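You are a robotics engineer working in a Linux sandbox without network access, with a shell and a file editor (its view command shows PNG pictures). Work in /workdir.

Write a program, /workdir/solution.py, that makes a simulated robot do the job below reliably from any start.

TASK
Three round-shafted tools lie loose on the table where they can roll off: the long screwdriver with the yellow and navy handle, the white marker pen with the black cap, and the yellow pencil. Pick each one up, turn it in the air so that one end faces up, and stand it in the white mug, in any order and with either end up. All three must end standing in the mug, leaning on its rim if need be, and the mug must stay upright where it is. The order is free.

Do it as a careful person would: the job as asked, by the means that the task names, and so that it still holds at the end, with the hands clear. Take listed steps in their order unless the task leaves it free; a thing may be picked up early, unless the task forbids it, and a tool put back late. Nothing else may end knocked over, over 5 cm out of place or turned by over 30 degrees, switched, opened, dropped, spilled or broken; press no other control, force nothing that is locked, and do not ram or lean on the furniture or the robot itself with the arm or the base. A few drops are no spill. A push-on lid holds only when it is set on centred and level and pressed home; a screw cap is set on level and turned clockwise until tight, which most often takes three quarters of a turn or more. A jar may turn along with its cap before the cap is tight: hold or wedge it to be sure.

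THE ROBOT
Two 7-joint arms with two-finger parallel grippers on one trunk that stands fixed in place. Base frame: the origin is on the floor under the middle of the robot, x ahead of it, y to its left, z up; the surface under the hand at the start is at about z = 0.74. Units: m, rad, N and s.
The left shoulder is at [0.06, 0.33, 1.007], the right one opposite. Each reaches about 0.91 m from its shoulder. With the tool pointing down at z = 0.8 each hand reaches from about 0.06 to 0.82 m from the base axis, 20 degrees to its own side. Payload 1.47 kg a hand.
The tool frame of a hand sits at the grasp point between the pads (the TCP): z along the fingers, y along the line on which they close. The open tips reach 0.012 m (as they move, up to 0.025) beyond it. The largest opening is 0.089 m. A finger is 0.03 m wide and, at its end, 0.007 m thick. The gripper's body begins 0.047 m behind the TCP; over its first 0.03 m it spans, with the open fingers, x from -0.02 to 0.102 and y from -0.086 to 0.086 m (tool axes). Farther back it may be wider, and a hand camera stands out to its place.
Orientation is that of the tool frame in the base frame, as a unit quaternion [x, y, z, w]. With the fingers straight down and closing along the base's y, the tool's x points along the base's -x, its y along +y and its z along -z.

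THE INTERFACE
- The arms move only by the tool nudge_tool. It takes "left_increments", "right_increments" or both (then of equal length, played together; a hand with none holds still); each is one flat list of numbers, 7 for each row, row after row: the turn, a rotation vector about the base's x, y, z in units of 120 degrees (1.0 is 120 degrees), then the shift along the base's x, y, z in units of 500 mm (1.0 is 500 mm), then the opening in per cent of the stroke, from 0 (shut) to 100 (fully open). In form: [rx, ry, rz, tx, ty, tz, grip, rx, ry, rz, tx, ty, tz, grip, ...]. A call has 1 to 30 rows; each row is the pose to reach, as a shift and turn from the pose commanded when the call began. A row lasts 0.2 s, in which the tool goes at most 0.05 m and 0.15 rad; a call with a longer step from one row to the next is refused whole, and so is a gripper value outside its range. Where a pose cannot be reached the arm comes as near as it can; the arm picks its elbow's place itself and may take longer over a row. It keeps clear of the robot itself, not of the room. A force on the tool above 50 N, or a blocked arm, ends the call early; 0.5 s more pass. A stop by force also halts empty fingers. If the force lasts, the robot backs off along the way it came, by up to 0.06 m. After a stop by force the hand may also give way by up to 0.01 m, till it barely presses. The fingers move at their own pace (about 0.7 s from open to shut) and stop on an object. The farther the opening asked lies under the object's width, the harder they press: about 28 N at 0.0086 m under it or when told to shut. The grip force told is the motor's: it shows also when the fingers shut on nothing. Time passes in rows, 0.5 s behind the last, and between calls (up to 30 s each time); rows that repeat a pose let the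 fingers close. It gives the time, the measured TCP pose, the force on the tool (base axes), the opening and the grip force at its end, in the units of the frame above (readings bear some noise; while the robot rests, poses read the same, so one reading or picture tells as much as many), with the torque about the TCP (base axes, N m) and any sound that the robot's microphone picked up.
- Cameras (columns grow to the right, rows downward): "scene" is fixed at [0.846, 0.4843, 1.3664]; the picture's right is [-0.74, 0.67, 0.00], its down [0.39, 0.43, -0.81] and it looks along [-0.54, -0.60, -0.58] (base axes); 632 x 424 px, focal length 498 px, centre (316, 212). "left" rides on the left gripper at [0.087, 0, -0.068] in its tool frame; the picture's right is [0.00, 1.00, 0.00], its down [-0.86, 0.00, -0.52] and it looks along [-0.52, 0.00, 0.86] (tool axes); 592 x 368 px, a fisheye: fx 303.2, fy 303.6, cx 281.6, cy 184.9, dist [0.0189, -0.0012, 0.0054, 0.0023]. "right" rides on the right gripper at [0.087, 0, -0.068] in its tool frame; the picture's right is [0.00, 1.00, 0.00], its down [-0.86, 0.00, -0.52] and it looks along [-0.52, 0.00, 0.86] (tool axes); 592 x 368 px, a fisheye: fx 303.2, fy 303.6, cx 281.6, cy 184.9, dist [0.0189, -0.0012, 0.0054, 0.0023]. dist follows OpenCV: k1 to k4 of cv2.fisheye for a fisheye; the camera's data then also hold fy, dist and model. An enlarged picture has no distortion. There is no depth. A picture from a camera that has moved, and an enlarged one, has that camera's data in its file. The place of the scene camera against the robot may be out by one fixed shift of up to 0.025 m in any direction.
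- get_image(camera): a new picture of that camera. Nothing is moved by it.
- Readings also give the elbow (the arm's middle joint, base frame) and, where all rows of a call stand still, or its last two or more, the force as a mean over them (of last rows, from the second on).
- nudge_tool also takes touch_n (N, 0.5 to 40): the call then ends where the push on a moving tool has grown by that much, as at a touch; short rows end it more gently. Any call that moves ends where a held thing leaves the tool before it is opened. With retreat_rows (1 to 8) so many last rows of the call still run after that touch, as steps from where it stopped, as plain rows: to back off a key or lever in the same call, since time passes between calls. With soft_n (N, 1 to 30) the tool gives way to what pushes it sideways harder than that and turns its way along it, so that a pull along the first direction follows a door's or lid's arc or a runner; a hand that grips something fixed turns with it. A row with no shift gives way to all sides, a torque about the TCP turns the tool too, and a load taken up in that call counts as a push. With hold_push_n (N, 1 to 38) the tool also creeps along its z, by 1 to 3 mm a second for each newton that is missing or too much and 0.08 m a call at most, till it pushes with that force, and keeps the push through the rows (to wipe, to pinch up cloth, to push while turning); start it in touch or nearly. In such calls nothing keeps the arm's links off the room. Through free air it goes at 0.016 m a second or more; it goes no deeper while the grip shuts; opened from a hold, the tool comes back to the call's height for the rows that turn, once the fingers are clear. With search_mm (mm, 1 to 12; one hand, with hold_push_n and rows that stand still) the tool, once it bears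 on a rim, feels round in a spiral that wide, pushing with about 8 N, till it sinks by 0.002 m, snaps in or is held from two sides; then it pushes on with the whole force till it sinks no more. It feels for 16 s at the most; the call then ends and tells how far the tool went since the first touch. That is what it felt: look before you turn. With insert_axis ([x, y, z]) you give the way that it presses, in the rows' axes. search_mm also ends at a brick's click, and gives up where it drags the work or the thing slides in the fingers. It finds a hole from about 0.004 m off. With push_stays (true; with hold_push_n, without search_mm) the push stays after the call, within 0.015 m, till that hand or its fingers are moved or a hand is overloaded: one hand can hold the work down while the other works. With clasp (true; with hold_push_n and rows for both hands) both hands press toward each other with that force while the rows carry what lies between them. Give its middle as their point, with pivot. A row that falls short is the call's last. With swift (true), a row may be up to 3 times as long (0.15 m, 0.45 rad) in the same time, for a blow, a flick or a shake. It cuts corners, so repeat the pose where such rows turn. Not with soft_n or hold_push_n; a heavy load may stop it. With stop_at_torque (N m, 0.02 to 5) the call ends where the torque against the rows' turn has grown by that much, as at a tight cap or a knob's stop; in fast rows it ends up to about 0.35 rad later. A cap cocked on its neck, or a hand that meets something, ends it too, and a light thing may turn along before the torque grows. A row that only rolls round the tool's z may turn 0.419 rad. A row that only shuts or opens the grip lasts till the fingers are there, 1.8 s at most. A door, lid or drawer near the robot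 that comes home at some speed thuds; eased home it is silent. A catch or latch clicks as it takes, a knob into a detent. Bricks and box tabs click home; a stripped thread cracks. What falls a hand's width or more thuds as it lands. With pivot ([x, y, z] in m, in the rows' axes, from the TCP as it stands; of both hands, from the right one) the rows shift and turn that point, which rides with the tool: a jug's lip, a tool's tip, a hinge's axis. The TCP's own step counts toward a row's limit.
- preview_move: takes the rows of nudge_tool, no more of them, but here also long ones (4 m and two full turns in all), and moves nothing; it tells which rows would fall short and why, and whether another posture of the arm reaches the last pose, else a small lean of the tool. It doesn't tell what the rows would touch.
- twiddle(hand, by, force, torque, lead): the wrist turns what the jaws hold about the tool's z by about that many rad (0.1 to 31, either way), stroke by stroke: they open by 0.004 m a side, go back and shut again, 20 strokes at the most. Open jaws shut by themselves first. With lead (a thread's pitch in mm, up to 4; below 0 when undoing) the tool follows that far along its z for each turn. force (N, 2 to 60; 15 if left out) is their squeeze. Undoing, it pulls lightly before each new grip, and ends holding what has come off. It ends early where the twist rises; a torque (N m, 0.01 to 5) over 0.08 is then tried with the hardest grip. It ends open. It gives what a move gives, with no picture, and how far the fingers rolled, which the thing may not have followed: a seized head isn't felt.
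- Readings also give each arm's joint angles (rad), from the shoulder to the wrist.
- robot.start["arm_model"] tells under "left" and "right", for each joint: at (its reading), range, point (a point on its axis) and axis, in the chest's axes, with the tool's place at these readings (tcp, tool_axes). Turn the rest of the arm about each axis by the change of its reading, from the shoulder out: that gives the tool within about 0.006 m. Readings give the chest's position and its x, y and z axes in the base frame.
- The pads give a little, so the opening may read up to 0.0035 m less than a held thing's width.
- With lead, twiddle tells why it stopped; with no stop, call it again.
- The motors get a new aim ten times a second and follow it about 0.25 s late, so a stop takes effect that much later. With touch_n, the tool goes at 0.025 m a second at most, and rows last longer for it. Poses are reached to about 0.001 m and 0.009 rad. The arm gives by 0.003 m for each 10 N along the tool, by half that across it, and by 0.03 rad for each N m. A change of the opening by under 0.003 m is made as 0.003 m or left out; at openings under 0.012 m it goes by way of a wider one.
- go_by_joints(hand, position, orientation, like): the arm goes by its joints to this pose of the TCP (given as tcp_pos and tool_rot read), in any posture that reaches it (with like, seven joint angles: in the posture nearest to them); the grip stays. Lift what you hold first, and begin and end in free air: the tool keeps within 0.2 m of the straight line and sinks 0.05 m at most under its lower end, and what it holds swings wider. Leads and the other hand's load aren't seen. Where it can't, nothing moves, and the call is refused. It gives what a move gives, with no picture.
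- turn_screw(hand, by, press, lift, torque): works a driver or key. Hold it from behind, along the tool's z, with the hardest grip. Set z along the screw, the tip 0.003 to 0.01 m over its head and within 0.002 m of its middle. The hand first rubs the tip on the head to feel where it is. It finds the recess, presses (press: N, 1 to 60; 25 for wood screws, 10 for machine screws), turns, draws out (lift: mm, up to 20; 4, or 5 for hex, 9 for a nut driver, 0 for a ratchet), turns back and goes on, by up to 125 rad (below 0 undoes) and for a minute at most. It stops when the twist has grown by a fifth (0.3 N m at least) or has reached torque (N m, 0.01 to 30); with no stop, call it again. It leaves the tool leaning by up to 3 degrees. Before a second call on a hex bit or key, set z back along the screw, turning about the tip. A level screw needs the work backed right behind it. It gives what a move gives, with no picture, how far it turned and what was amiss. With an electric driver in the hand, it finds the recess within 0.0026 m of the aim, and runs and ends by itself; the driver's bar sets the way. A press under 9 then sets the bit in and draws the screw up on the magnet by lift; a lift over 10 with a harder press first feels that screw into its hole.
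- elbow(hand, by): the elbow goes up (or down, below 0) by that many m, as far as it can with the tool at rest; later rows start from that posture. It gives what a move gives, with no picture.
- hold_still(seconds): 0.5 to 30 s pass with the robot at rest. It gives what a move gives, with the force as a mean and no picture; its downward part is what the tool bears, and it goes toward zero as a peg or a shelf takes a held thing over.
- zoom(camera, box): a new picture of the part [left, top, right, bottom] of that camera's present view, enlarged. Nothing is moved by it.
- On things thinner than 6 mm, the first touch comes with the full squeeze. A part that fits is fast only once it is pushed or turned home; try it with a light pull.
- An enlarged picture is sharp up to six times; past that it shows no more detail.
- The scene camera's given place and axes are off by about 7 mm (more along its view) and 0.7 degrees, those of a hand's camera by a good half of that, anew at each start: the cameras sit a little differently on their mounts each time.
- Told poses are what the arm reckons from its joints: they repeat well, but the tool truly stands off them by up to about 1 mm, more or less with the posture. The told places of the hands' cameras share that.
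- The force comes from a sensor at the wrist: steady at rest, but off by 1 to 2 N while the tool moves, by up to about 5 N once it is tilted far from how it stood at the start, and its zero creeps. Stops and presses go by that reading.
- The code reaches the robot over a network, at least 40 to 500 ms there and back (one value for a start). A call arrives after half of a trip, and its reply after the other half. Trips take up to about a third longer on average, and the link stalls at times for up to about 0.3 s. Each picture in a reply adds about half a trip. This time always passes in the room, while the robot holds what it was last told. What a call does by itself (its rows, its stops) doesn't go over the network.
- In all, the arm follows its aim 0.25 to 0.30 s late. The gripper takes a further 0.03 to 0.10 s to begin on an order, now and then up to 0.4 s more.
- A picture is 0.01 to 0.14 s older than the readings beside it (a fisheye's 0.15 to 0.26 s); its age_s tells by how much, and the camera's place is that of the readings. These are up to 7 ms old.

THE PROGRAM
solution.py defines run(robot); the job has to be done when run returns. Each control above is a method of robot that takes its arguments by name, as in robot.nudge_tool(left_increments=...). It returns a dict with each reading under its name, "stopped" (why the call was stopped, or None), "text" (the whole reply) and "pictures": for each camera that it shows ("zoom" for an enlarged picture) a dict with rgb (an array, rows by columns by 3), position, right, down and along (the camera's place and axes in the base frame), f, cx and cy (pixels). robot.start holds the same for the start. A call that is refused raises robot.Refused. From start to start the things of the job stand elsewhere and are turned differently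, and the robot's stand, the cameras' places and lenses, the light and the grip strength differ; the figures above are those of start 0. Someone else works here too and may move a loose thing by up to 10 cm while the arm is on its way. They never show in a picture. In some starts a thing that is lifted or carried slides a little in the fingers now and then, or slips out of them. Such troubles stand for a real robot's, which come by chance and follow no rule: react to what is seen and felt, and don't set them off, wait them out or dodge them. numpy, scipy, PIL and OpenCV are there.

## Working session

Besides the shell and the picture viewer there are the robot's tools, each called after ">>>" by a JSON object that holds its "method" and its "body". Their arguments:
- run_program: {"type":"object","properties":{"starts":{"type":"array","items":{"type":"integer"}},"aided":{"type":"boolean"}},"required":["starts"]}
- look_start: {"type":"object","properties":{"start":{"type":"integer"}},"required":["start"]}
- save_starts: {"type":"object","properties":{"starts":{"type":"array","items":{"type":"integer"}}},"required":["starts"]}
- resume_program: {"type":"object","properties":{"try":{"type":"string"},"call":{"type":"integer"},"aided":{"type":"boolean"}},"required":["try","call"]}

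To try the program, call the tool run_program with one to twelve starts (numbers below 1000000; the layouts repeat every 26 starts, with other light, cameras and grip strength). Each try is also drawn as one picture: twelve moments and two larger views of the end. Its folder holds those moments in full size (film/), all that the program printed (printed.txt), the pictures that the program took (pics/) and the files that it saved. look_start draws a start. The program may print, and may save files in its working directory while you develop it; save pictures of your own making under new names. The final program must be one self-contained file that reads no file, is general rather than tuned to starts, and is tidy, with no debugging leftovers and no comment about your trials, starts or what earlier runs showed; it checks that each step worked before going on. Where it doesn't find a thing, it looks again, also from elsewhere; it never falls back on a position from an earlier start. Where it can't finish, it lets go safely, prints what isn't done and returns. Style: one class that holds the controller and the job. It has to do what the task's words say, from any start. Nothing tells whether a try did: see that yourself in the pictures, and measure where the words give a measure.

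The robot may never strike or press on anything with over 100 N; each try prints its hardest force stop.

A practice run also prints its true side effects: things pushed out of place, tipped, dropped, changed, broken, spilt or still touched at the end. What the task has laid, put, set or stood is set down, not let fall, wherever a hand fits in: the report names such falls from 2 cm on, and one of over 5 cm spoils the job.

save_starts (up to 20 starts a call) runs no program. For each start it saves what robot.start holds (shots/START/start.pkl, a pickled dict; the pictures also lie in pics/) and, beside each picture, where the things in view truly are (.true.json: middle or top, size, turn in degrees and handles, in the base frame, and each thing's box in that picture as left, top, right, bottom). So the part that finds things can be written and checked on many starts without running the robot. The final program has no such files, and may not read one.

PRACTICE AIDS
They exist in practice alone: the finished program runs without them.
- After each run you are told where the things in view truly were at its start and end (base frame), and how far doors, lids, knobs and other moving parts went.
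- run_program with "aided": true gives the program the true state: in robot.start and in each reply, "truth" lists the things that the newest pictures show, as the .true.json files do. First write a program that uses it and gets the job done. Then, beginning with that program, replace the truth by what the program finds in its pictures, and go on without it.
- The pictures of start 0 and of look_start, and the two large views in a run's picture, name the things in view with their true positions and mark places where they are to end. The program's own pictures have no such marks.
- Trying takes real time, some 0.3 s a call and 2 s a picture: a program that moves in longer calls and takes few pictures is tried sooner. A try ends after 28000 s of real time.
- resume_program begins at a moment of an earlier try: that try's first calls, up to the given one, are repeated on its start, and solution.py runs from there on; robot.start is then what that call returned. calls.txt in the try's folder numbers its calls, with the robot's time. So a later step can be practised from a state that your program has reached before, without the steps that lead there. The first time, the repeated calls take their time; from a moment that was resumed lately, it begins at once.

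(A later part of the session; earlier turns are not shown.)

>>> {"method": "run_program", "body": {"starts": [300,301,302,303,304,305,306,307,308,309,310,311], "aided": false}}

```text
start 300: the program ran to its end; ended at 304 s after 123 calls; force stops 0; side effects: none; picture: runs/030_start300/film.png
truly, at the start (base frame, m): marker pen middle [0.41, -0.115, 0.749], turned 0.0 degrees; mug middle [0.737, 0.134, 0.787], turned 175.0 degrees; pencil middle [0.588, -0.106, 0.744], turned 2.0 degrees; navy-striped screwdriver middle [0.523, 0.1, 0.755], turned -34.0 degrees; olive air stapler middle [0.441, 0.0, 0.762], turned -89.0 degrees; olive air stapler trigger middle [0.47, -0.02, 0.762], turned to -0.0 degrees (shut 0.0, open 14.0); olive air stapler hose coupler middle [0.315, 0.016, 0.762], turned -89.0 degrees; olive air stapler magazine slide middle [0.415, -0.06, 0.762], slid to 0.0 (shut 0.0, open 0.11); linen cover middle [0.522, 0.45, 0.779], its own corners [[0.291, 0.657, 0.751], [0.313, 0.22, 0.75], [0.747, 0.25, 0.742], [0.725, 0.672, 0.742]], 82% lying open; linen tie middle [0.273, 0.333, 0.696], its own corners [[0.268, 0.347, 0.619], [0.271, 0.315, 0.62], [0.3, 0.319, 0.763], [0.299, 0.352, 0.762]], 28% lying open
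truly, at the end (base frame, m): marker pen middle [0.745, 0.149, 0.815], turned -1.0 degrees; mug middle [0.737, 0.134, 0.787], turned 175.0 degrees; pencil middle [0.753, 0.106, 0.822], turned 134.0 degrees; navy-striped screwdriver middle [0.767, 0.126, 0.879], turned 169.0 degrees; linen cover middle [0.522, 0.45, 0.779], its own corners [[0.291, 0.657, 0.751], [0.313, 0.22, 0.75], [0.747, 0.25, 0.742], [0.725, 0.672, 0.742]], 82% lying open; spare seat pad middle [0.522, 0.45, 0.747], turned -87.0 degrees; yellow air stapler middle [0.433, -0.769, 0.762], turned -82.0 degrees; yellow air stapler trigger middle [0.464, -0.786, 0.762], turned to -0.0 degrees (shut 0.0, open 14.0); backing strip middle [0.28, 0.415, 0.715], its own corners [[0.251, 0.601, 0.679], [0.296, 0.228, 0.67], [0.305, 0.229, 0.751], [0.285, 0.603, 0.751]], 44% lying open; yellow air stapler hose coupler middle [0.306, -0.768, 0.762], turned -82.0 degrees; yellow air stapler magazine slide middle [0.414, -0.832, 0.762], slid to 0.0 (shut 0.0, open 0.11)
truly, parts that move: olive air stapler trigger turns from 0 (shut) to 14 (open) degrees: -0 at the start, -0 to -0 on the way, -0 at the end; olive air stapler magazine slide slides from 0 (shut) to 110 (open) mm: 0 at the start, 0 to 0 on the way, 0 at the end; yellow air stapler trigger turns from 0 (shut) to 14 (open) degrees: -0 at the start, -0 to -0 on the way, -0 at the end; yellow air stapler magazine slide slides from 0 (shut) to 110 (open) mm: 0 at the start, 0 to 0 on the way, 0 at the end

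start 301: the program ran to its end; ended at 326 s after 123 calls; force stops 0; side effects: none; picture: runs/030_start301/film.png
truly, at the start (base frame, m): marker pen middle [0.41, -0.115, 0.749], turned 0.0 degrees; mug middle [0.778, 0.123, 0.787], turned -146.0 degrees; pencil middle [0.627, -0.194, 0.744], turned -88.0 degrees; navy-striped screwdriver middle [0.523, 0.1, 0.755], turned -34.0 degrees; olive air stapler magazine slide middle [0.415, -0.06, 0.762], slid to 0.0 (shut 0.0, open 0.11); olive air stapler hose coupler middle [0.315, 0.016, 0.762], turned -89.0 degrees; olive air stapler trigger middle [0.47, -0.02, 0.762], turned to -0.0 degrees (shut 0.0, open 14.0); olive air stapler middle [0.441, 0.0, 0.762], turned -89.0 degrees
truly, at the end (base frame, m): marker pen middle [0.784, 0.149, 0.814], turned -13.0 degrees; mug middle [0.778, 0.123, 0.787], turned -146.0 degrees; pencil middle [0.804, 0.108, 0.823], turned 163.0 degrees; navy-striped screwdriver middle [0.806, 0.127, 0.879], turned -107.0 degrees; linen cover middle [0.522, 0.45, 0.779], its own corners [[0.291, 0.657, 0.751], [0.313, 0.22, 0.75], [0.747, 0.25, 0.742], [0.725, 0.672, 0.742]], 82% lying open; spare seat pad middle [0.522, 0.45, 0.747], turned -87.0 degrees; yellow air stapler middle [0.433, -0.769, 0.762], turned -82.0 degrees; yellow air stapler trigger middle [0.464, -0.786, 0.762], turned to -0.0 degrees (shut 0.0, open 14.0); backing strip middle [0.28, 0.415, 0.715], its own corners [[0.251, 0.601, 0.679], [0.296, 0.228, 0.67], [0.305, 0.229, 0.751], [0.285, 0.603, 0.751]], 44% lying open; yellow air stapler hose coupler middle [0.306, -0.768, 0.762], turned -82.0 degrees; yellow air stapler magazine slide middle [0.414, -0.832, 0.762], slid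 to 0.0 (shut 0.0, open 0.11)
truly, parts that move: olive air stapler magazine slide slides from 0 (shut) to 110 (open) mm: 0 at the start, 0 to 0 on the way, 0 at the end; olive air stapler trigger turns from 0 (shut) to 14 (open) degrees: -0 at the start, -0 to -0 on the way, -0 at the end; yellow air stapler trigger turns from 0 (shut) to 14 (open) degrees: -0 at the start, -0 to -0 on the way, -0 at the end; yellow air stapler magazine slide slides from 0 (shut) to 110 (open) mm: 0 at the start, 0 to 0 on the way, 0 at the end
A step failed: the marker pen slipped out of the fingers.

start 302: the program ran to its end; ended at 360 s after 123 calls; force stops 0; side effects: none; picture: runs/030_start302/film.png
truly, at the start (base frame, m): marker pen middle [0.41, -0.115, 0.749], turned 0.0 degrees; mug middle [0.821, 0.119, 0.787], turned -113.0 degrees; pencil middle [0.635, -0.19, 0.744], turned -58.0 degrees; navy-striped screwdriver middle [0.523, 0.1, 0.755], turned -34.0 degrees; olive air stapler magazine slide middle [0.415, -0.06, 0.762], slid to 0.0 (shut 0.0, open 0.11); olive air stapler trigger middle [0.47, -0.02, 0.762], turned to -0.0 degrees (shut 0.0, open 14.0); olive air stapler middle [0.441, 0.0, 0.762], turned -89.0 degrees; olive air stapler hose coupler middle [0.315, 0.016, 0.762], turned -89.0 degrees
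truly, at the end (base frame, m): marker pen middle [0.821, 0.153, 0.815], turned 14.0 degrees; mug middle [0.821, 0.119, 0.787], turned -113.0 degrees; pencil middle [0.81, 0.149, 0.82], turned -73.0 degrees; navy-striped screwdriver middle [0.841, 0.132, 0.879], turned -74.0 degrees; linen cover middle [0.522, 0.45, 0.779], its own corners [[0.291, 0.657, 0.751], [0.313, 0.22, 0.75], [0.747, 0.25, 0.742], [0.725, 0.672, 0.742]], 82% lying open; spare seat pad middle [0.522, 0.45, 0.747], turned -87.0 degrees; yellow air stapler middle [0.433, -0.769, 0.762], turned -82.0 degrees; yellow air stapler trigger middle [0.464, -0.786, 0.762], turned to -0.0 degrees (shut 0.0, open 14.0); backing strip middle [0.28, 0.415, 0.715], its own corners [[0.251, 0.601, 0.679], [0.296, 0.228, 0.67], [0.305, 0.229, 0.751], [0.285, 0.603, 0.751]], 44% lying open; yellow air stapler hose coupler middle [0.306, -0.768, 0.762], turned -82.0 degrees; yellow air stapler magazine slide middle [0.414, -0.832, 0.762], slid to 0.0 (shut 0.0, open 0.11)
truly, parts that move: olive air stapler magazine slide slides from 0 (shut) to 110 (open) mm: 0 at the start, 0 to 0 on the way, 0 at the end; olive air stapler trigger turns from 0 (shut) to 14 (open) degrees: -0 at the start, -0 to -0 on the way, -0 at the end; yellow air stapler trigger turns from 0 (shut) to 14 (open) degrees: -0 at the start, -0 to -0 on the way, -0 at the end; yellow air stapler magazine slide slides from 0 (shut) to 110 (open) mm: 0 at the start, 0 to 0 on the way, 0 at the end

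start 303: the program ran to its end; ended at 340 s after 120 calls; force stops 0; side effects: none; picture: runs/030_start303/film.png
truly, at the start (base frame, m): marker pen middle [0.41, -0.065, 0.749], turned 0.0 degrees; mug middle [0.762, 0.158, 0.787], turned 21.0 degrees; pencil middle [0.62, -0.111, 0.744], turned 155.0 degrees; navy-striped screwdriver middle [0.523, 0.15, 0.755], turned -34.0 degrees; olive air stapler magazine slide middle [0.415, -0.01, 0.762], slid to 0.0 (shut 0.0, open 0.11); olive air stapler hose coupler middle [0.315, 0.066, 0.762], turned -89.0 degrees; olive air stapler trigger middle [0.47, 0.03, 0.762], turned to -0.0 degrees (shut 0.0, open 14.0); olive air stapler middle [0.441, 0.05, 0.762], turned -89.0 degrees
truly, at the end (base frame, m): marker pen middle [0.734, 0.167, 0.814], turned -10.0 degrees; mug middle [0.762, 0.158, 0.787], turned 21.0 degrees; pencil middle [0.744, 0.125, 0.822], turned 136.0 degrees; navy-striped screwdriver middle [0.757, 0.146, 0.879], turned 28.0 degrees; linen cover middle [0.522, 0.5, 0.779], its own corners [[0.291, 0.707, 0.751], [0.313, 0.27, 0.75], [0.747, 0.3, 0.742], [0.725, 0.722, 0.742]], 82% lying open; spare seat pad middle [0.522, 0.5, 0.747], turned -87.0 degrees; yellow air stapler middle [0.433, -0.719, 0.762], turned -82.0 degrees; yellow air stapler trigger middle [0.464, -0.736, 0.762], turned to -0.0 degrees (shut 0.0, open 14.0); yellow air stapler magazine slide middle [0.414, -0.782, 0.762], slid to 0.0 (shut 0.0, open 0.11); yellow air stapler hose coupler middle [0.306, -0.718, 0.762], turned -82.0 degrees; backing strip middle [0.28, 0.465, 0.715], its own corners [[0.251, 0.651, 0.679], [0.296, 0.278, 0.67], [0.305, 0.279, 0.751], [0.285, 0.653, 0.751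]], 44% lying open
truly, parts that move: olive air stapler magazine slide slides from 0 (shut) to 110 (open) mm: 0 at the start, 0 to 0 on the way, 0 at the end; olive air stapler trigger turns from 0 (shut) to 14 (open) degrees: -0 at the start, -0 to -0 on the way, -0 at the end; yellow air stapler trigger turns from 0 (shut) to 14 (open) degrees: -0 at the start, -0 to -0 on the way, -0 at the end; yellow air stapler magazine slide slides from 0 (shut) to 110 (open) mm: 0 at the start, 0 to 0 on the way, 0 at the end

start 304: the program ran to its end; ended at 309 s after 123 calls; force stops 0; side effects: none; picture: runs/030_start304/film.png
truly, at the start (base frame, m): marker pen middle [0.36, -0.165, 0.749], turned 0.0 degrees; mug middle [0.788, 0.102, 0.787], turned 68.0 degrees; pencil middle [0.685, -0.288, 0.744], turned -76.0 degrees; navy-striped screwdriver middle [0.473, 0.05, 0.755], turned -34.0 degrees; olive air stapler magazine slide middle [0.365, -0.11, 0.762], slid to 0.0 (shut 0.0, open 0.11); olive air stapler trigger middle [0.42, -0.07, 0.762], turned to -0.0 degrees (shut 0.0, open 14.0); olive air stapler hose coupler middle [0.265, -0.034, 0.762], turned -89.0 degrees; olive air stapler middle [0.391, -0.05, 0.762], turned -89.0 degrees
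truly, at the end (base frame, m): marker pen middle [0.774, 0.102, 0.814], turned -16.0 degrees; mug middle [0.788, 0.102, 0.787], turned 68.0 degrees; pencil middle [0.779, 0.061, 0.821], turned 127.0 degrees; navy-striped screwdriver middle [0.794, 0.081, 0.879], turned 53.0 degrees; linen cover middle [0.472, 0.4, 0.779], its own corners [[0.241, 0.607, 0.751], [0.263, 0.17, 0.75], [0.697, 0.2, 0.742], [0.675, 0.622, 0.742]], 82% lying open; spare seat pad middle [0.472, 0.4, 0.747], turned -87.0 degrees; yellow air stapler middle [0.383, -0.819, 0.762], turned -82.0 degrees; yellow air stapler trigger middle [0.414, -0.836, 0.762], turned to -0.0 degrees (shut 0.0, open 14.0)
truly, parts that move: olive air stapler magazine slide slides from 0 (shut) to 110 (open) mm: 0 at the start, 0 to 0 on the way, 0 at the end; olive air stapler trigger turns from 0 (shut) to 14 (open) degrees: -0 at the start, -0 to -0 on the way, -0 at the end; yellow air stapler trigger turns from 0 (shut) to 14 (open) degrees: -0 at the start, -0 to -0 on the way, -0 at the end

start 305: the program ran to its end; ended at 314 s after 122 calls; force stops 0; side effects: none; picture: runs/030_start305/film.png
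truly, at the start (base frame, m): marker pen middle [0.41, -0.115, 0.749], turned 0.0 degrees; mug middle [0.79, 0.12, 0.787], turned 2.0 degrees; pencil middle [0.558, -0.256, 0.744], turned -175.0 degrees; navy-striped screwdriver middle [0.523, 0.1, 0.755], turned -34.0 degrees; olive air stapler magazine slide middle [0.415, -0.06, 0.762], slid to 0.0 (shut 0.0, open 0.11); olive air stapler trigger middle [0.47, -0.02, 0.762], turned to -0.0 degrees (shut 0.0, open 14.0); olive air stapler hose coupler middle [0.315, 0.016, 0.762], turned -89.0 degrees; olive air stapler middle [0.441, 0.0, 0.762], turned -89.0 degrees; linen tie middle [0.273, 0.333, 0.696], its own corners [[0.268, 0.347, 0.619], [0.271, 0.315, 0.62], [0.3, 0.319, 0.763], [0.299, 0.352, 0.762]], 28% lying open
truly, at the end (base frame, m): marker pen middle [0.766, 0.139, 0.814], turned -13.0 degrees; mug middle [0.791, 0.12, 0.787], turned 2.0 degrees; pencil middle [0.773, 0.096, 0.82], turned 130.0 degrees; navy-striped screwdriver middle [0.786, 0.118, 0.879], turned 20.0 degrees; linen cover middle [0.522, 0.45, 0.779], its own corners [[0.291, 0.657, 0.751], [0.313, 0.22, 0.75], [0.747, 0.25, 0.742], [0.725, 0.672, 0.742]], 82% lying open; spare seat pad middle [0.522, 0.45, 0.747], turned -87.0 degrees; yellow air stapler middle [0.433, -0.769, 0.762], turned -82.0 degrees; yellow air stapler trigger middle [0.464, -0.786, 0.762], turned to -0.0 degrees (shut 0.0, open 14.0); backing strip middle [0.28, 0.415, 0.715], its own corners [[0.251, 0.601, 0.679], [0.296, 0.228, 0.67], [0.305, 0.229, 0.751], [0.285, 0.603, 0.751]], 44% lying open; yellow air stapler hose coupler middle [0.306, -0.768, 0.762], turned -82.0 degrees; yellow air stapler magazine slide middle [0.414, -0.832, 0.762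], slid to 0.0 (shut 0.0, open 0.11)
truly, parts that move: olive air stapler magazine slide slides from 0 (shut) to 110 (open) mm: 0 at the start, 0 to 0 on the way, 0 at the end; olive air stapler trigger turns from 0 (shut) to 14 (open) degrees: -0 at the start, -0 to -0 on the way, -0 at the end; yellow air stapler trigger turns from 0 (shut) to 14 (open) degrees: -0 at the start, -0 to -0 on the way, -0 at the end; yellow air stapler magazine slide slides from 0 (shut) to 110 (open) mm: 0 at the start, 0 to 0 on the way, 0 at the end

start 306: the program ran to its end; ended at 369 s after 122 calls; force stops 0; side effects: none; picture: runs/030_start306/film.png
truly, at the start (base frame, m): marker pen middle [0.36, -0.115, 0.749], turned 0.0 degrees; mug middle [0.688, 0.12, 0.787], turned 0.0 degrees; pencil middle [0.62, -0.281, 0.744], turned 117.0 degrees; navy-striped screwdriver middle [0.473, 0.1, 0.755], turned -34.0 degrees; olive air stapler middle [0.391, 0.0, 0.762], turned -89.0 degrees; olive air stapler hose coupler middle [0.265, 0.016, 0.762], turned -89.0 degrees; olive air stapler trigger middle [0.42, -0.02, 0.762], turned to -0.0 degrees (shut 0.0, open 14.0); olive air stapler magazine slide middle [0.365, -0.06, 0.762], slid to 0.0 (shut 0.0, open 0.11); linen cover middle [0.472, 0.45, 0.779], its own corners [[0.241, 0.657, 0.751], [0.263, 0.22, 0.75], [0.697, 0.25, 0.742], [0.675, 0.672, 0.742]], 82% lying open
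truly, at the end (base frame, m): marker pen middle [0.662, 0.137, 0.814], turned -14.0 degrees; mug middle [0.688, 0.12, 0.787], turned 0.0 degrees; pencil middle [0.667, 0.095, 0.821], turned 127.0 degrees; navy-striped screwdriver middle [0.682, 0.115, 0.879], turned 16.0 degrees; linen cover middle [0.472, 0.45, 0.779], its own corners [[0.241, 0.657, 0.751], [0.263, 0.22, 0.75], [0.697, 0.25, 0.742], [0.675, 0.672, 0.742]], 82% lying open; spare seat pad middle [0.472, 0.45, 0.747], turned -87.0 degrees; yellow air stapler middle [0.383, -0.769, 0.762], turned -82.0 degrees; yellow air stapler trigger middle [0.414, -0.786, 0.762], turned to -0.0 degrees (shut 0.0, open 14.0)
truly, parts that move: olive air stapler trigger turns from 0 (shut) to 14 (open) degrees: -0 at the start, -0 to -0 on the way, -0 at the end; olive air stapler magazine slide slides from 0 (shut) to 110 (open) mm: 0 at the start, 0 to 0 on the way, 0 at the end; yellow air stapler trigger turns from 0 (shut) to 14 (open) degrees: -0 at the start, -0 to -0 on the way, -0 at the end

start 307: the program ran to its end; ended at 309 s after 122 calls; force stops 0; side effects: none; picture: runs/030_start307/film.png
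truly, at the start (base frame, m): marker pen middle [0.41, -0.065, 0.749], turned 0.0 degrees; mug middle [0.842, 0.191, 0.787], turned 72.0 degrees; pencil middle [0.649, -0.225, 0.744], turned 166.0 degrees; navy-striped screwdriver middle [0.523, 0.15, 0.755], turned -34.0 degrees; olive air stapler magazine slide middle [0.415, -0.01, 0.762], slid to 0.0 (shut 0.0, open 0.11); olive air stapler hose coupler middle [0.315, 0.066, 0.762], turned -89.0 degrees; olive air stapler trigger middle [0.47, 0.03, 0.762], turned to -0.0 degrees (shut 0.0, open 14.0); olive air stapler middle [0.441, 0.05, 0.762], turned -89.0 degrees
truly, at the end (base frame, m): marker pen middle [0.828, 0.185, 0.815], turned 20.0 degrees; mug middle [0.842, 0.191, 0.787], turned 72.0 degrees; pencil middle [0.817, 0.189, 0.821], turned -81.0 degrees; navy-striped screwdriver middle [0.85, 0.169, 0.879], turned 68.0 degrees; linen cover middle [0.522, 0.5, 0.779], its own corners [[0.291, 0.707, 0.751], [0.313, 0.27, 0.75], [0.747, 0.3, 0.742], [0.725, 0.722, 0.742]], 82% lying open; spare seat pad middle [0.522, 0.5, 0.747], turned -87.0 degrees; yellow air stapler middle [0.433, -0.719, 0.762], turned -82.0 degrees; yellow air stapler trigger middle [0.464, -0.736, 0.762], turned to -0.0 degrees (shut 0.0, open 14.0); yellow air stapler magazine slide middle [0.414, -0.782, 0.762], slid to 0.0 (shut 0.0, open 0.11); yellow air stapler hose coupler middle [0.306, -0.718, 0.762], turned -82.0 degrees; backing strip middle [0.28, 0.465, 0.715], its own corners [[0.251, 0.651, 0.679], [0.296, 0.278, 0.67], [0.305, 0.279, 0.751], [0.285, 0.653, 0.751]], 44% lying open
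truly, parts that move: olive air stapler magazine slide slides from 0 (shut) to 110 (open) mm: 0 at the start, 0 to 0 on the way, 0 at the end; olive air stapler trigger turns from 0 (shut) to 14 (open) degrees: -0 at the start, -0 to -0 on the way, -0 at the end; yellow air stapler trigger turns from 0 (shut) to 14 (open) degrees: -0 at the start, -0 to -0 on the way, -0 at the end; yellow air stapler magazine slide slides from 0 (shut) to 110 (open) mm: 0 at the start, 0 to 0 on the way, 0 at the end

start 308: the program ran to its end; ended at 451 s after 166 calls; force stops 0; side effects: none; picture: runs/030_start308/film.png
truly, at the start (base frame, m): marker pen middle [0.41, -0.065, 0.749], turned 0.0 degrees; mug middle [0.738, 0.179, 0.787], turned -26.0 degrees; pencil middle [0.631, -0.302, 0.744], turned 107.0 degrees; navy-striped screwdriver middle [0.523, 0.15, 0.755], turned -34.0 degrees; olive air stapler hose coupler middle [0.315, 0.066, 0.762], turned -89.0 degrees; olive air stapler middle [0.441, 0.05, 0.762], turned -89.0 degrees; olive air stapler trigger middle [0.47, 0.03, 0.762], turned to -0.0 degrees (shut 0.0, open 14.0); olive air stapler magazine slide middle [0.415, -0.01, 0.762], slid to 0.0 (shut 0.0, open 0.11)
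truly, at the end (base frame, m): marker pen middle [0.712, 0.204, 0.814], turned 12.0 degrees; mug middle [0.738, 0.179, 0.787], turned -26.0 degrees; pencil middle [0.699, 0.193, 0.82], turned -54.0 degrees; navy-striped screwdriver middle [0.736, 0.184, 0.879], turned 6.0 degrees; linen cover middle [0.522, 0.5, 0.779], its own corners [[0.291, 0.707, 0.751], [0.313, 0.27, 0.75], [0.747, 0.3, 0.742], [0.725, 0.722, 0.742]], 82% lying open; spare seat pad middle [0.522, 0.5, 0.747], turned -87.0 degrees; yellow air stapler middle [0.433, -0.719, 0.762], turned -82.0 degrees; yellow air stapler trigger middle [0.464, -0.736, 0.762], turned to -0.0 degrees (shut 0.0, open 14.0); yellow air stapler magazine slide middle [0.414, -0.782, 0.762], slid to 0.0 (shut 0.0, open 0.11); yellow air stapler hose coupler middle [0.306, -0.718, 0.762], turned -82.0 degrees; backing strip middle [0.28, 0.465, 0.715], its own corners [[0.251, 0.652, 0.679], [0.296, 0.278, 0.67], [0.305, 0.279, 0.751], [0.285, 0.653, 0.751]], 44% lying open
truly, parts that move: olive air stapler trigger turns from 0 (shut) to 14 (open) degrees: -0 at the start, -0 to -0 on the way, -0 at the end; olive air stapler magazine slide slides from 0 (shut) to 110 (open) mm: 0 at the start, 0 to 0 on the way, 0 at the end; yellow air stapler trigger turns from 0 (shut) to 14 (open) degrees: -0 at the start, -0 to -0 on the way, -0 at the end; yellow air stapler magazine slide slides from 0 (shut) to 110 (open) mm: 0 at the start, 0 to 0 on the way, 0 at the end
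A step failed: the marker pen slipped out of the fingers.
A step failed: the marker pen slipped out of the fingers.

start 309: the program ran to its end; ended at 315 s after 124 calls; force stops 0; side effects: none; picture: runs/030_start309/film.png
truly, at the start (base frame, m): marker pen middle [0.46, -0.115, 0.749], turned 0.0 degrees; mug middle [0.813, 0.114, 0.787], turned -104.0 degrees; pencil middle [0.684, -0.355, 0.744], turned -23.0 degrees; navy-striped screwdriver middle [0.573, 0.1, 0.755], turned -34.0 degrees; olive air stapler hose coupler middle [0.365, 0.016, 0.762], turned -89.0 degrees; olive air stapler middle [0.491, 0.0, 0.762], turned -89.0 degrees; olive air stapler magazine slide middle [0.465, -0.06, 0.762], slid to 0.0 (shut 0.0, open 0.11); olive air stapler trigger middle [0.52, -0.02, 0.762], turned to -0.0 degrees (shut 0.0, open 14.0)
truly, at the end (base frame, m): marker pen middle [0.806, 0.148, 0.814], turned -11.0 degrees; mug middle [0.813, 0.114, 0.787], turned -104.0 degrees; pencil middle [0.815, 0.106, 0.822], turned 131.0 degrees; navy-striped screwdriver middle [0.829, 0.127, 0.879], turned -41.0 degrees; linen cover middle [0.572, 0.45, 0.779], its own corners [[0.341, 0.657, 0.751], [0.363, 0.22, 0.75], [0.797, 0.25, 0.742], [0.775, 0.672, 0.742]], 82% lying open; spare seat pad middle [0.572, 0.45, 0.747], turned -87.0 degrees; yellow air stapler middle [0.483, -0.769, 0.762], turned -82.0 degrees; yellow air stapler trigger middle [0.514, -0.786, 0.762], turned to -0.0 degrees (shut 0.0, open 14.0); backing strip middle [0.33, 0.415, 0.715], its own corners [[0.301, 0.602, 0.679], [0.346, 0.228, 0.67], [0.355, 0.229, 0.751], [0.335, 0.603, 0.751]], 44% lying open; yellow air stapler hose coupler middle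 [0.356, -0.768, 0.762], turned -82.0 degrees; yellow air stapler magazine slide middle [0.464, -0.832, 0.762], slid to 0.0 (shut 0.0, open 0.11); linen tie middle [0.323, 0.333, 0.696], its own corners [[0.318, 0.347, 0.619], [0.321, 0.315, 0.62], [0.35, 0.319, 0.763], [0.349, 0.352, 0.762]], 28% lying open
truly, parts that move: olive air stapler magazine slide slides from 0 (shut) to 110 (open) mm: 0 at the start, 0 to 0 on the way, 0 at the end; olive air stapler trigger turns from 0 (shut) to 14 (open) degrees: -0 at the start, -0 to -0 on the way, -0 at the end; yellow air stapler trigger turns from 0 (shut) to 14 (open) degrees: -0 at the start, -0 to -0 on the way, -0 at the end; yellow air stapler magazine slide slides from 0 (shut) to 110 (open) mm: 0 at the start, 0 to 0 on the way, 0 at the end

start 310: the program ran to its end; ended at 294 s after 122 calls; force stops 0; side effects: none; picture: runs/030_start310/film.png
truly, at the start (base frame, m): marker pen middle [0.36, -0.115, 0.749], turned 0.0 degrees; mug middle [0.79, 0.151, 0.787], turned -69.0 degrees; pencil middle [0.543, -0.213, 0.744], turned 115.0 degrees; navy-striped screwdriver middle [0.473, 0.1, 0.755], turned -34.0 degrees; olive air stapler magazine slide middle [0.365, -0.06, 0.762], slid to 0.0 (shut 0.0, open 0.11); olive air stapler middle [0.391, 0.0, 0.762], turned -89.0 degrees; olive air stapler trigger middle [0.42, -0.02, 0.762], turned to -0.0 degrees (shut 0.0, open 14.0); olive air stapler hose coupler middle [0.265, 0.016, 0.762], turned -89.0 degrees
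truly, at the end (base frame, m): marker pen middle [0.772, 0.184, 0.814], turned -9.0 degrees; mug middle [0.79, 0.151, 0.787], turned -69.0 degrees; pencil middle [0.784, 0.143, 0.822], turned 138.0 degrees; navy-striped screwdriver middle [0.796, 0.164, 0.879], turned -17.0 degrees; linen cover middle [0.472, 0.45, 0.779], its own corners [[0.241, 0.657, 0.751], [0.263, 0.22, 0.75], [0.697, 0.25, 0.742], [0.675, 0.672, 0.742]], 82% lying open; spare seat pad middle [0.472, 0.45, 0.747], turned -87.0 degrees; yellow air stapler middle [0.383, -0.769, 0.762], turned -82.0 degrees; yellow air stapler trigger middle [0.414, -0.786, 0.762], turned to -0.0 degrees (shut 0.0, open 14.0)
truly, parts that move: olive air stapler magazine slide slides from 0 (shut) to 110 (open) mm: 0 at the start, 0 to 0 on the way, 0 at the end; olive air stapler trigger turns from 0 (shut) to 14 (open) degrees: -0 at the start, -0 to -0 on the way, -0 at the end; yellow air stapler trigger turns from 0 (shut) to 14 (open) degrees: -0 at the start, -0 to -0 on the way, -0 at the end

start 311: the program ran to its end; ended at 314 s after 122 calls; force stops 0; side effects: none; picture: runs/030_start311/film.png
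truly, at the start (base frame, m): marker pen middle [0.41, -0.115, 0.749], turned 0.0 degrees; mug middle [0.762, 0.102, 0.787], turned 4.0 degrees; pencil middle [0.62, -0.353, 0.744], turned -104.0 degrees; navy-striped screwdriver middle [0.523, 0.1, 0.755], turned -34.0 degrees; olive air stapler middle [0.441, 0.0, 0.762], turned -89.0 degrees; olive air stapler trigger middle [0.47, -0.02, 0.762], turned to -0.0 degrees (shut 0.0, open 14.0); olive air stapler hose coupler middle [0.315, 0.016, 0.762], turned -89.0 degrees; olive air stapler magazine slide middle [0.415, -0.06, 0.762], slid to 0.0 (shut 0.0, open 0.11); linen cover middle [0.522, 0.45, 0.779], its own corners [[0.291, 0.657, 0.751], [0.313, 0.22, 0.75], [0.747, 0.25, 0.742], [0.725, 0.672, 0.742]], 82% lying open; linen tie middle [0.273, 0.333, 0.696], its own corners [[0.268, 0.347, 0.619], [0.271, 0.315, 0.62], [0.3, 0.319, 0.763], [0.299, 0.352, 0.762]], 28% lying open; spare seat pad middle [0.522, 0.45, 0.747], turned -87.0 degrees
truly, at the end (base frame, m): marker pen middle [0.735, 0.118, 0.814], turned -14.0 degrees; mug middle [0.762, 0.102, 0.787], turned 4.0 degrees; pencil middle [0.737, 0.079, 0.82], turned 110.0 degrees; navy-striped screwdriver middle [0.756, 0.096, 0.879], turned 13.0 degrees; linen cover middle [0.522, 0.45, 0.779], its own corners [[0.291, 0.657, 0.751], [0.313, 0.22, 0.75], [0.747, 0.25, 0.742], [0.725, 0.672, 0.742]], 82% lying open; spare seat pad middle [0.522, 0.45, 0.747], turned -87.0 degrees; yellow air stapler middle [0.433, -0.769, 0.762], turned -82.0 degrees; yellow air stapler trigger middle [0.464, -0.786, 0.762], turned to -0.0 degrees (shut 0.0, open 14.0); backing strip middle [0.28, 0.415, 0.715], its own corners [[0.251, 0.601, 0.679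], [0.296, 0.228, 0.67], [0.305, 0.229, 0.751], [0.285, 0.603, 0.751]], 44% lying open; yellow air stapler hose coupler middle [0.306, -0.768, 0.762], turned -82.0 degrees; yellow air stapler magazine slide middle [0.414, -0.832, 0.762], slid to 0.0 (shut 0.0, open 0.11)
truly, parts that move: olive air stapler trigger turns from 0 (shut) to 14 (open) degrees: -0 at the start, -0 to -0 on the way, -0 at the end; olive air stapler magazine slide slides from 0 (shut) to 110 (open) mm: 0 at the start, 0 to 0 on the way, 0 at the end; yellow air stapler trigger turns from 0 (shut) to 14 (open) degrees: -0 at the start, -0 to -0 on the way, -0 at the end; yellow air stapler magazine slide slides from 0 (shut) to 110 (open) mm: 0 at the start, 0 to 0 on the way, 0 at the end
```

```bash
cd /workdir && md5sum solution.py core.py && wc -l solution.py && ls runs | tail -15 && ls runs/030_start308 runs/030_start308/film && python3 - <<'E'
import glob
from PIL import Image, ImageDraw
fs=[]
for d in sorted(glob.glob('runs/030_start3*')):
    f=sorted(glob.glob(d+'/film/*.png'))
    fs.append((d,f[-1]))
ims=[Image.open(f).convert('RGB') for d,f in fs]
print(fs, ims[0].size)
w,h=ims[0].size
s=480/w
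W,H=int(w*s),int(h*s)
M=Image.new('RGB',(W*4,H*3))
for i,im in enumerate(ims):
    im=im.resize((W,H))
    ImageDraw.Draw(im).text((5,5),fs[i][0][-3:],fill=(255,0,0))
    M.paste(im,((i%4)*W,(i//4)*H))
M.save('/tmp/end030.png')
E
```

```text
ede3fe4c685329dbc88e4e73fed58789  solution.py
ede3fe4c685329dbc88e4e73fed58789  core.py
1278 solution.py
028_start298
029_start12
029_start2
030_start300
030_start301
030_start302
030_start303
030_start304
030_start305
030_start306
030_start307
030_start308
030_start309
030_start310
030_start311
runs/030_start308:
calls.txt
film
film.png
pics
printed.txt
solution.py

runs/030_start308/film:
00_0s.png
01_25s.png
02_49s.png
03_73s.png
04_99s.png
05_122s.png
06_156s.png
07_188s.png
08_243s.png
09_308s.png
10_363s.png
11_451s.png
[('runs/030_start300', 'runs/030_start300/film/11_304s.png'), ('runs/030_start301', 'runs/030_start301/film/11_326s.png'), ('runs/030_start302', 'runs/030_start302/film/11_360s.png'), ('runs/030_start303', 'runs/030_start303/film/11_340s.png'), ('runs/030_start304', 'runs/030_start304/film/11_309s.png'), ('runs/030_start305', 'runs/030_start305/film/11_314s.png'), ('runs/030_start306', 'runs/030_start306/film/11_369s.png'), ('runs/030_start307', 'runs/030_start307/film/11_309s.png'), ('runs/030_start308', 'runs/030_start308/film/11_451s.png'), ('runs/030_start309', 'runs/030_start309/film/11_315s.png'), ('runs/030_start310', 'runs/030_start310/film/11_294s.png'), ('runs/030_start311', 'runs/030_start311/film/11_314s.png')] (640, 400)
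```

View /tmp/end030.png

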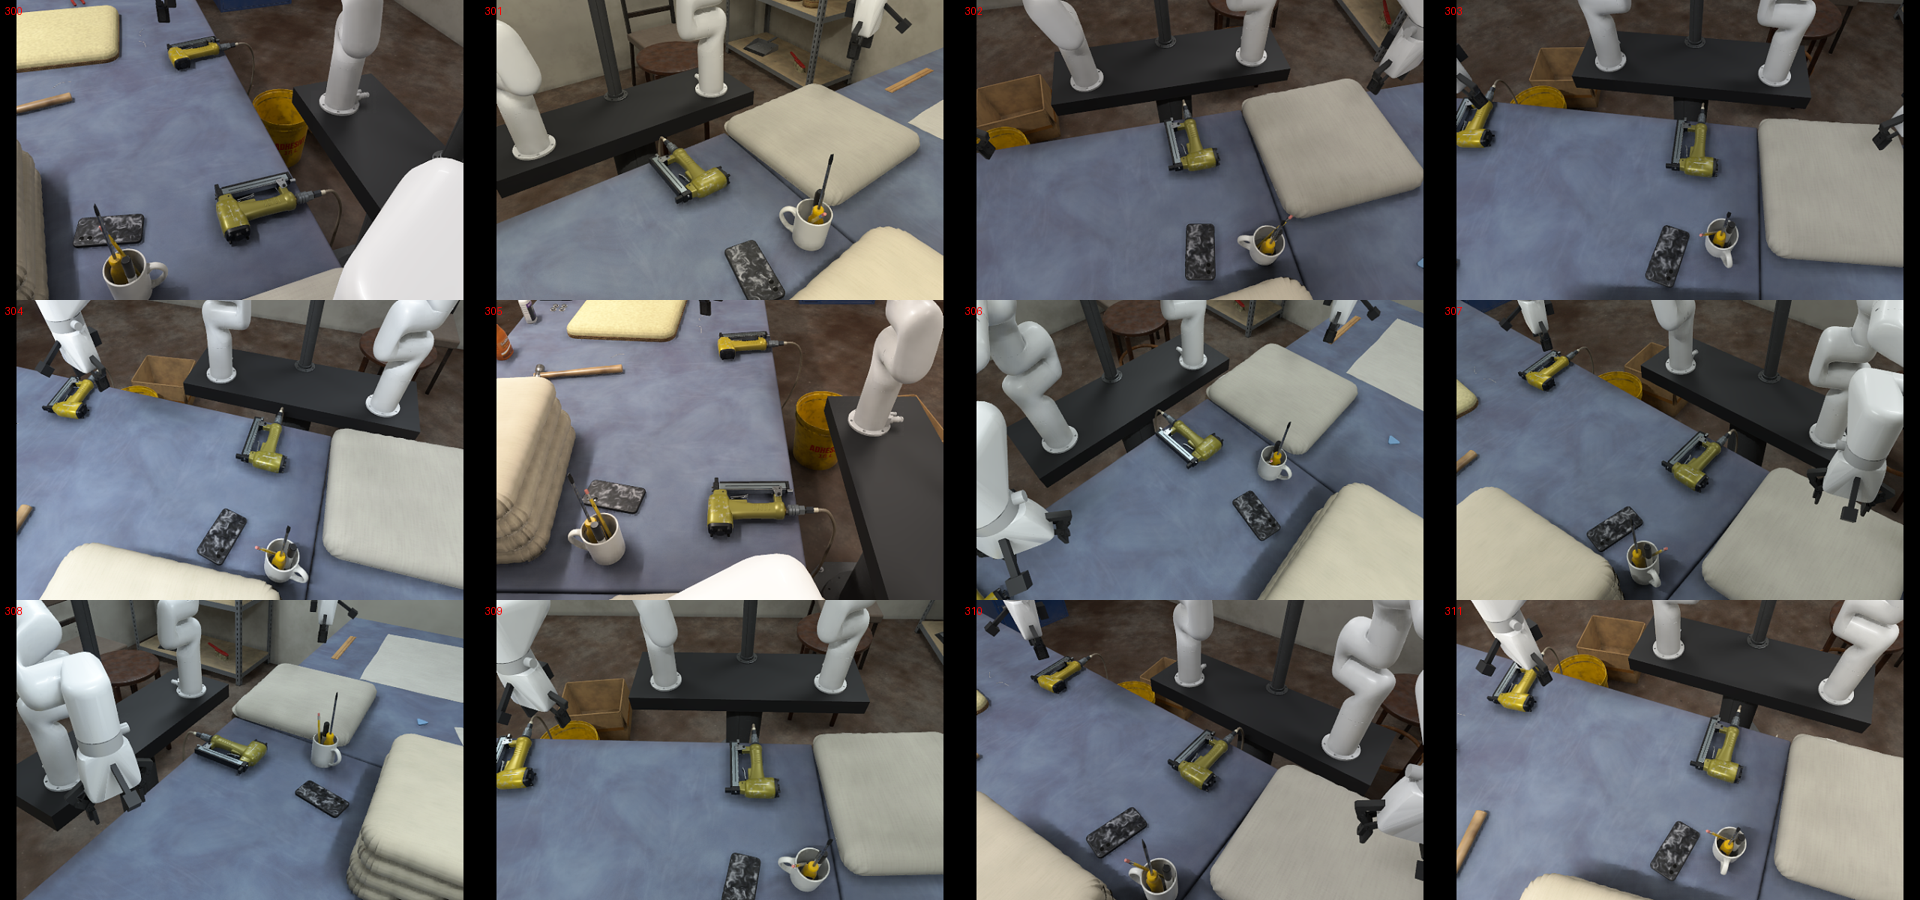

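```bash
cd /workdir && for d in runs/030_start3*; do echo "== $d"; cmp $d/solution.py solution.py; cat $d/printed.txt | cut -c1-200 | head -20; done; grep -nE "open\(|pickle|truth|imwrite|np\.save|np\.load|import " solution.py; grep -niE "#.*(start [0-9]|run [0-9]|trial|earlier run|practice)" solution.py; grep -n "^class \|^def " solution.py
```

```text
== runs/030_start300
== runs/030_start301
A step failed: the marker pen slipped out of the fingers.
== runs/030_start302
== runs/030_start303
== runs/030_start304
== runs/030_start305
== runs/030_start306
== runs/030_start307
== runs/030_start308
A step failed: the marker pen slipped out of the fingers.
A step failed: the marker pen slipped out of the fingers.
== runs/030_start309
== runs/030_start310
== runs/030_start311
8:from collections import namedtuple
9:from functools import partial
10:from itertools import combinations, product
11:from types import SimpleNamespace
13:import cv2
14:import numpy as np
15:from scipy.optimize import least_squares
16:from scipy.spatial.transform import Rotation
85:def unit(vector):
89:def ramp(value, low, high):
93:def wrap(angle):
97:def bearing(vector):
101:def direction(yaw, pitch=0.0):
106:def along(place, stations):
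111:def length_of(tool):
115:def middle_of(tool, place):
119:def radius_at(tool, stations, margin=0.0):
126:def beads(tool, spacing=0.008):
132:def hand_boxes(opening):
147:def box_points(boxes):
153:def bench_grid(cell, height):
158:def read_map(chart, points):
164:def project(view, points):
175:def sample(view, image, points, outside=np.nan):
183:def probes_of(tool):
212:def shortfall(have, want, scale):
217:def gap_between(points, sizes, balls):
223:def turn_of(poses):
235:def carried(poses, hold):
243:def raised(poses, height):
247:def shifted(poses, offset):
251:def arm_of(start, hand):
261:def forward_kinematics(arm, joints):
274:def rehearse(arm, joints, paths):
293:class ToolStander:
1277:def run(robot):
```

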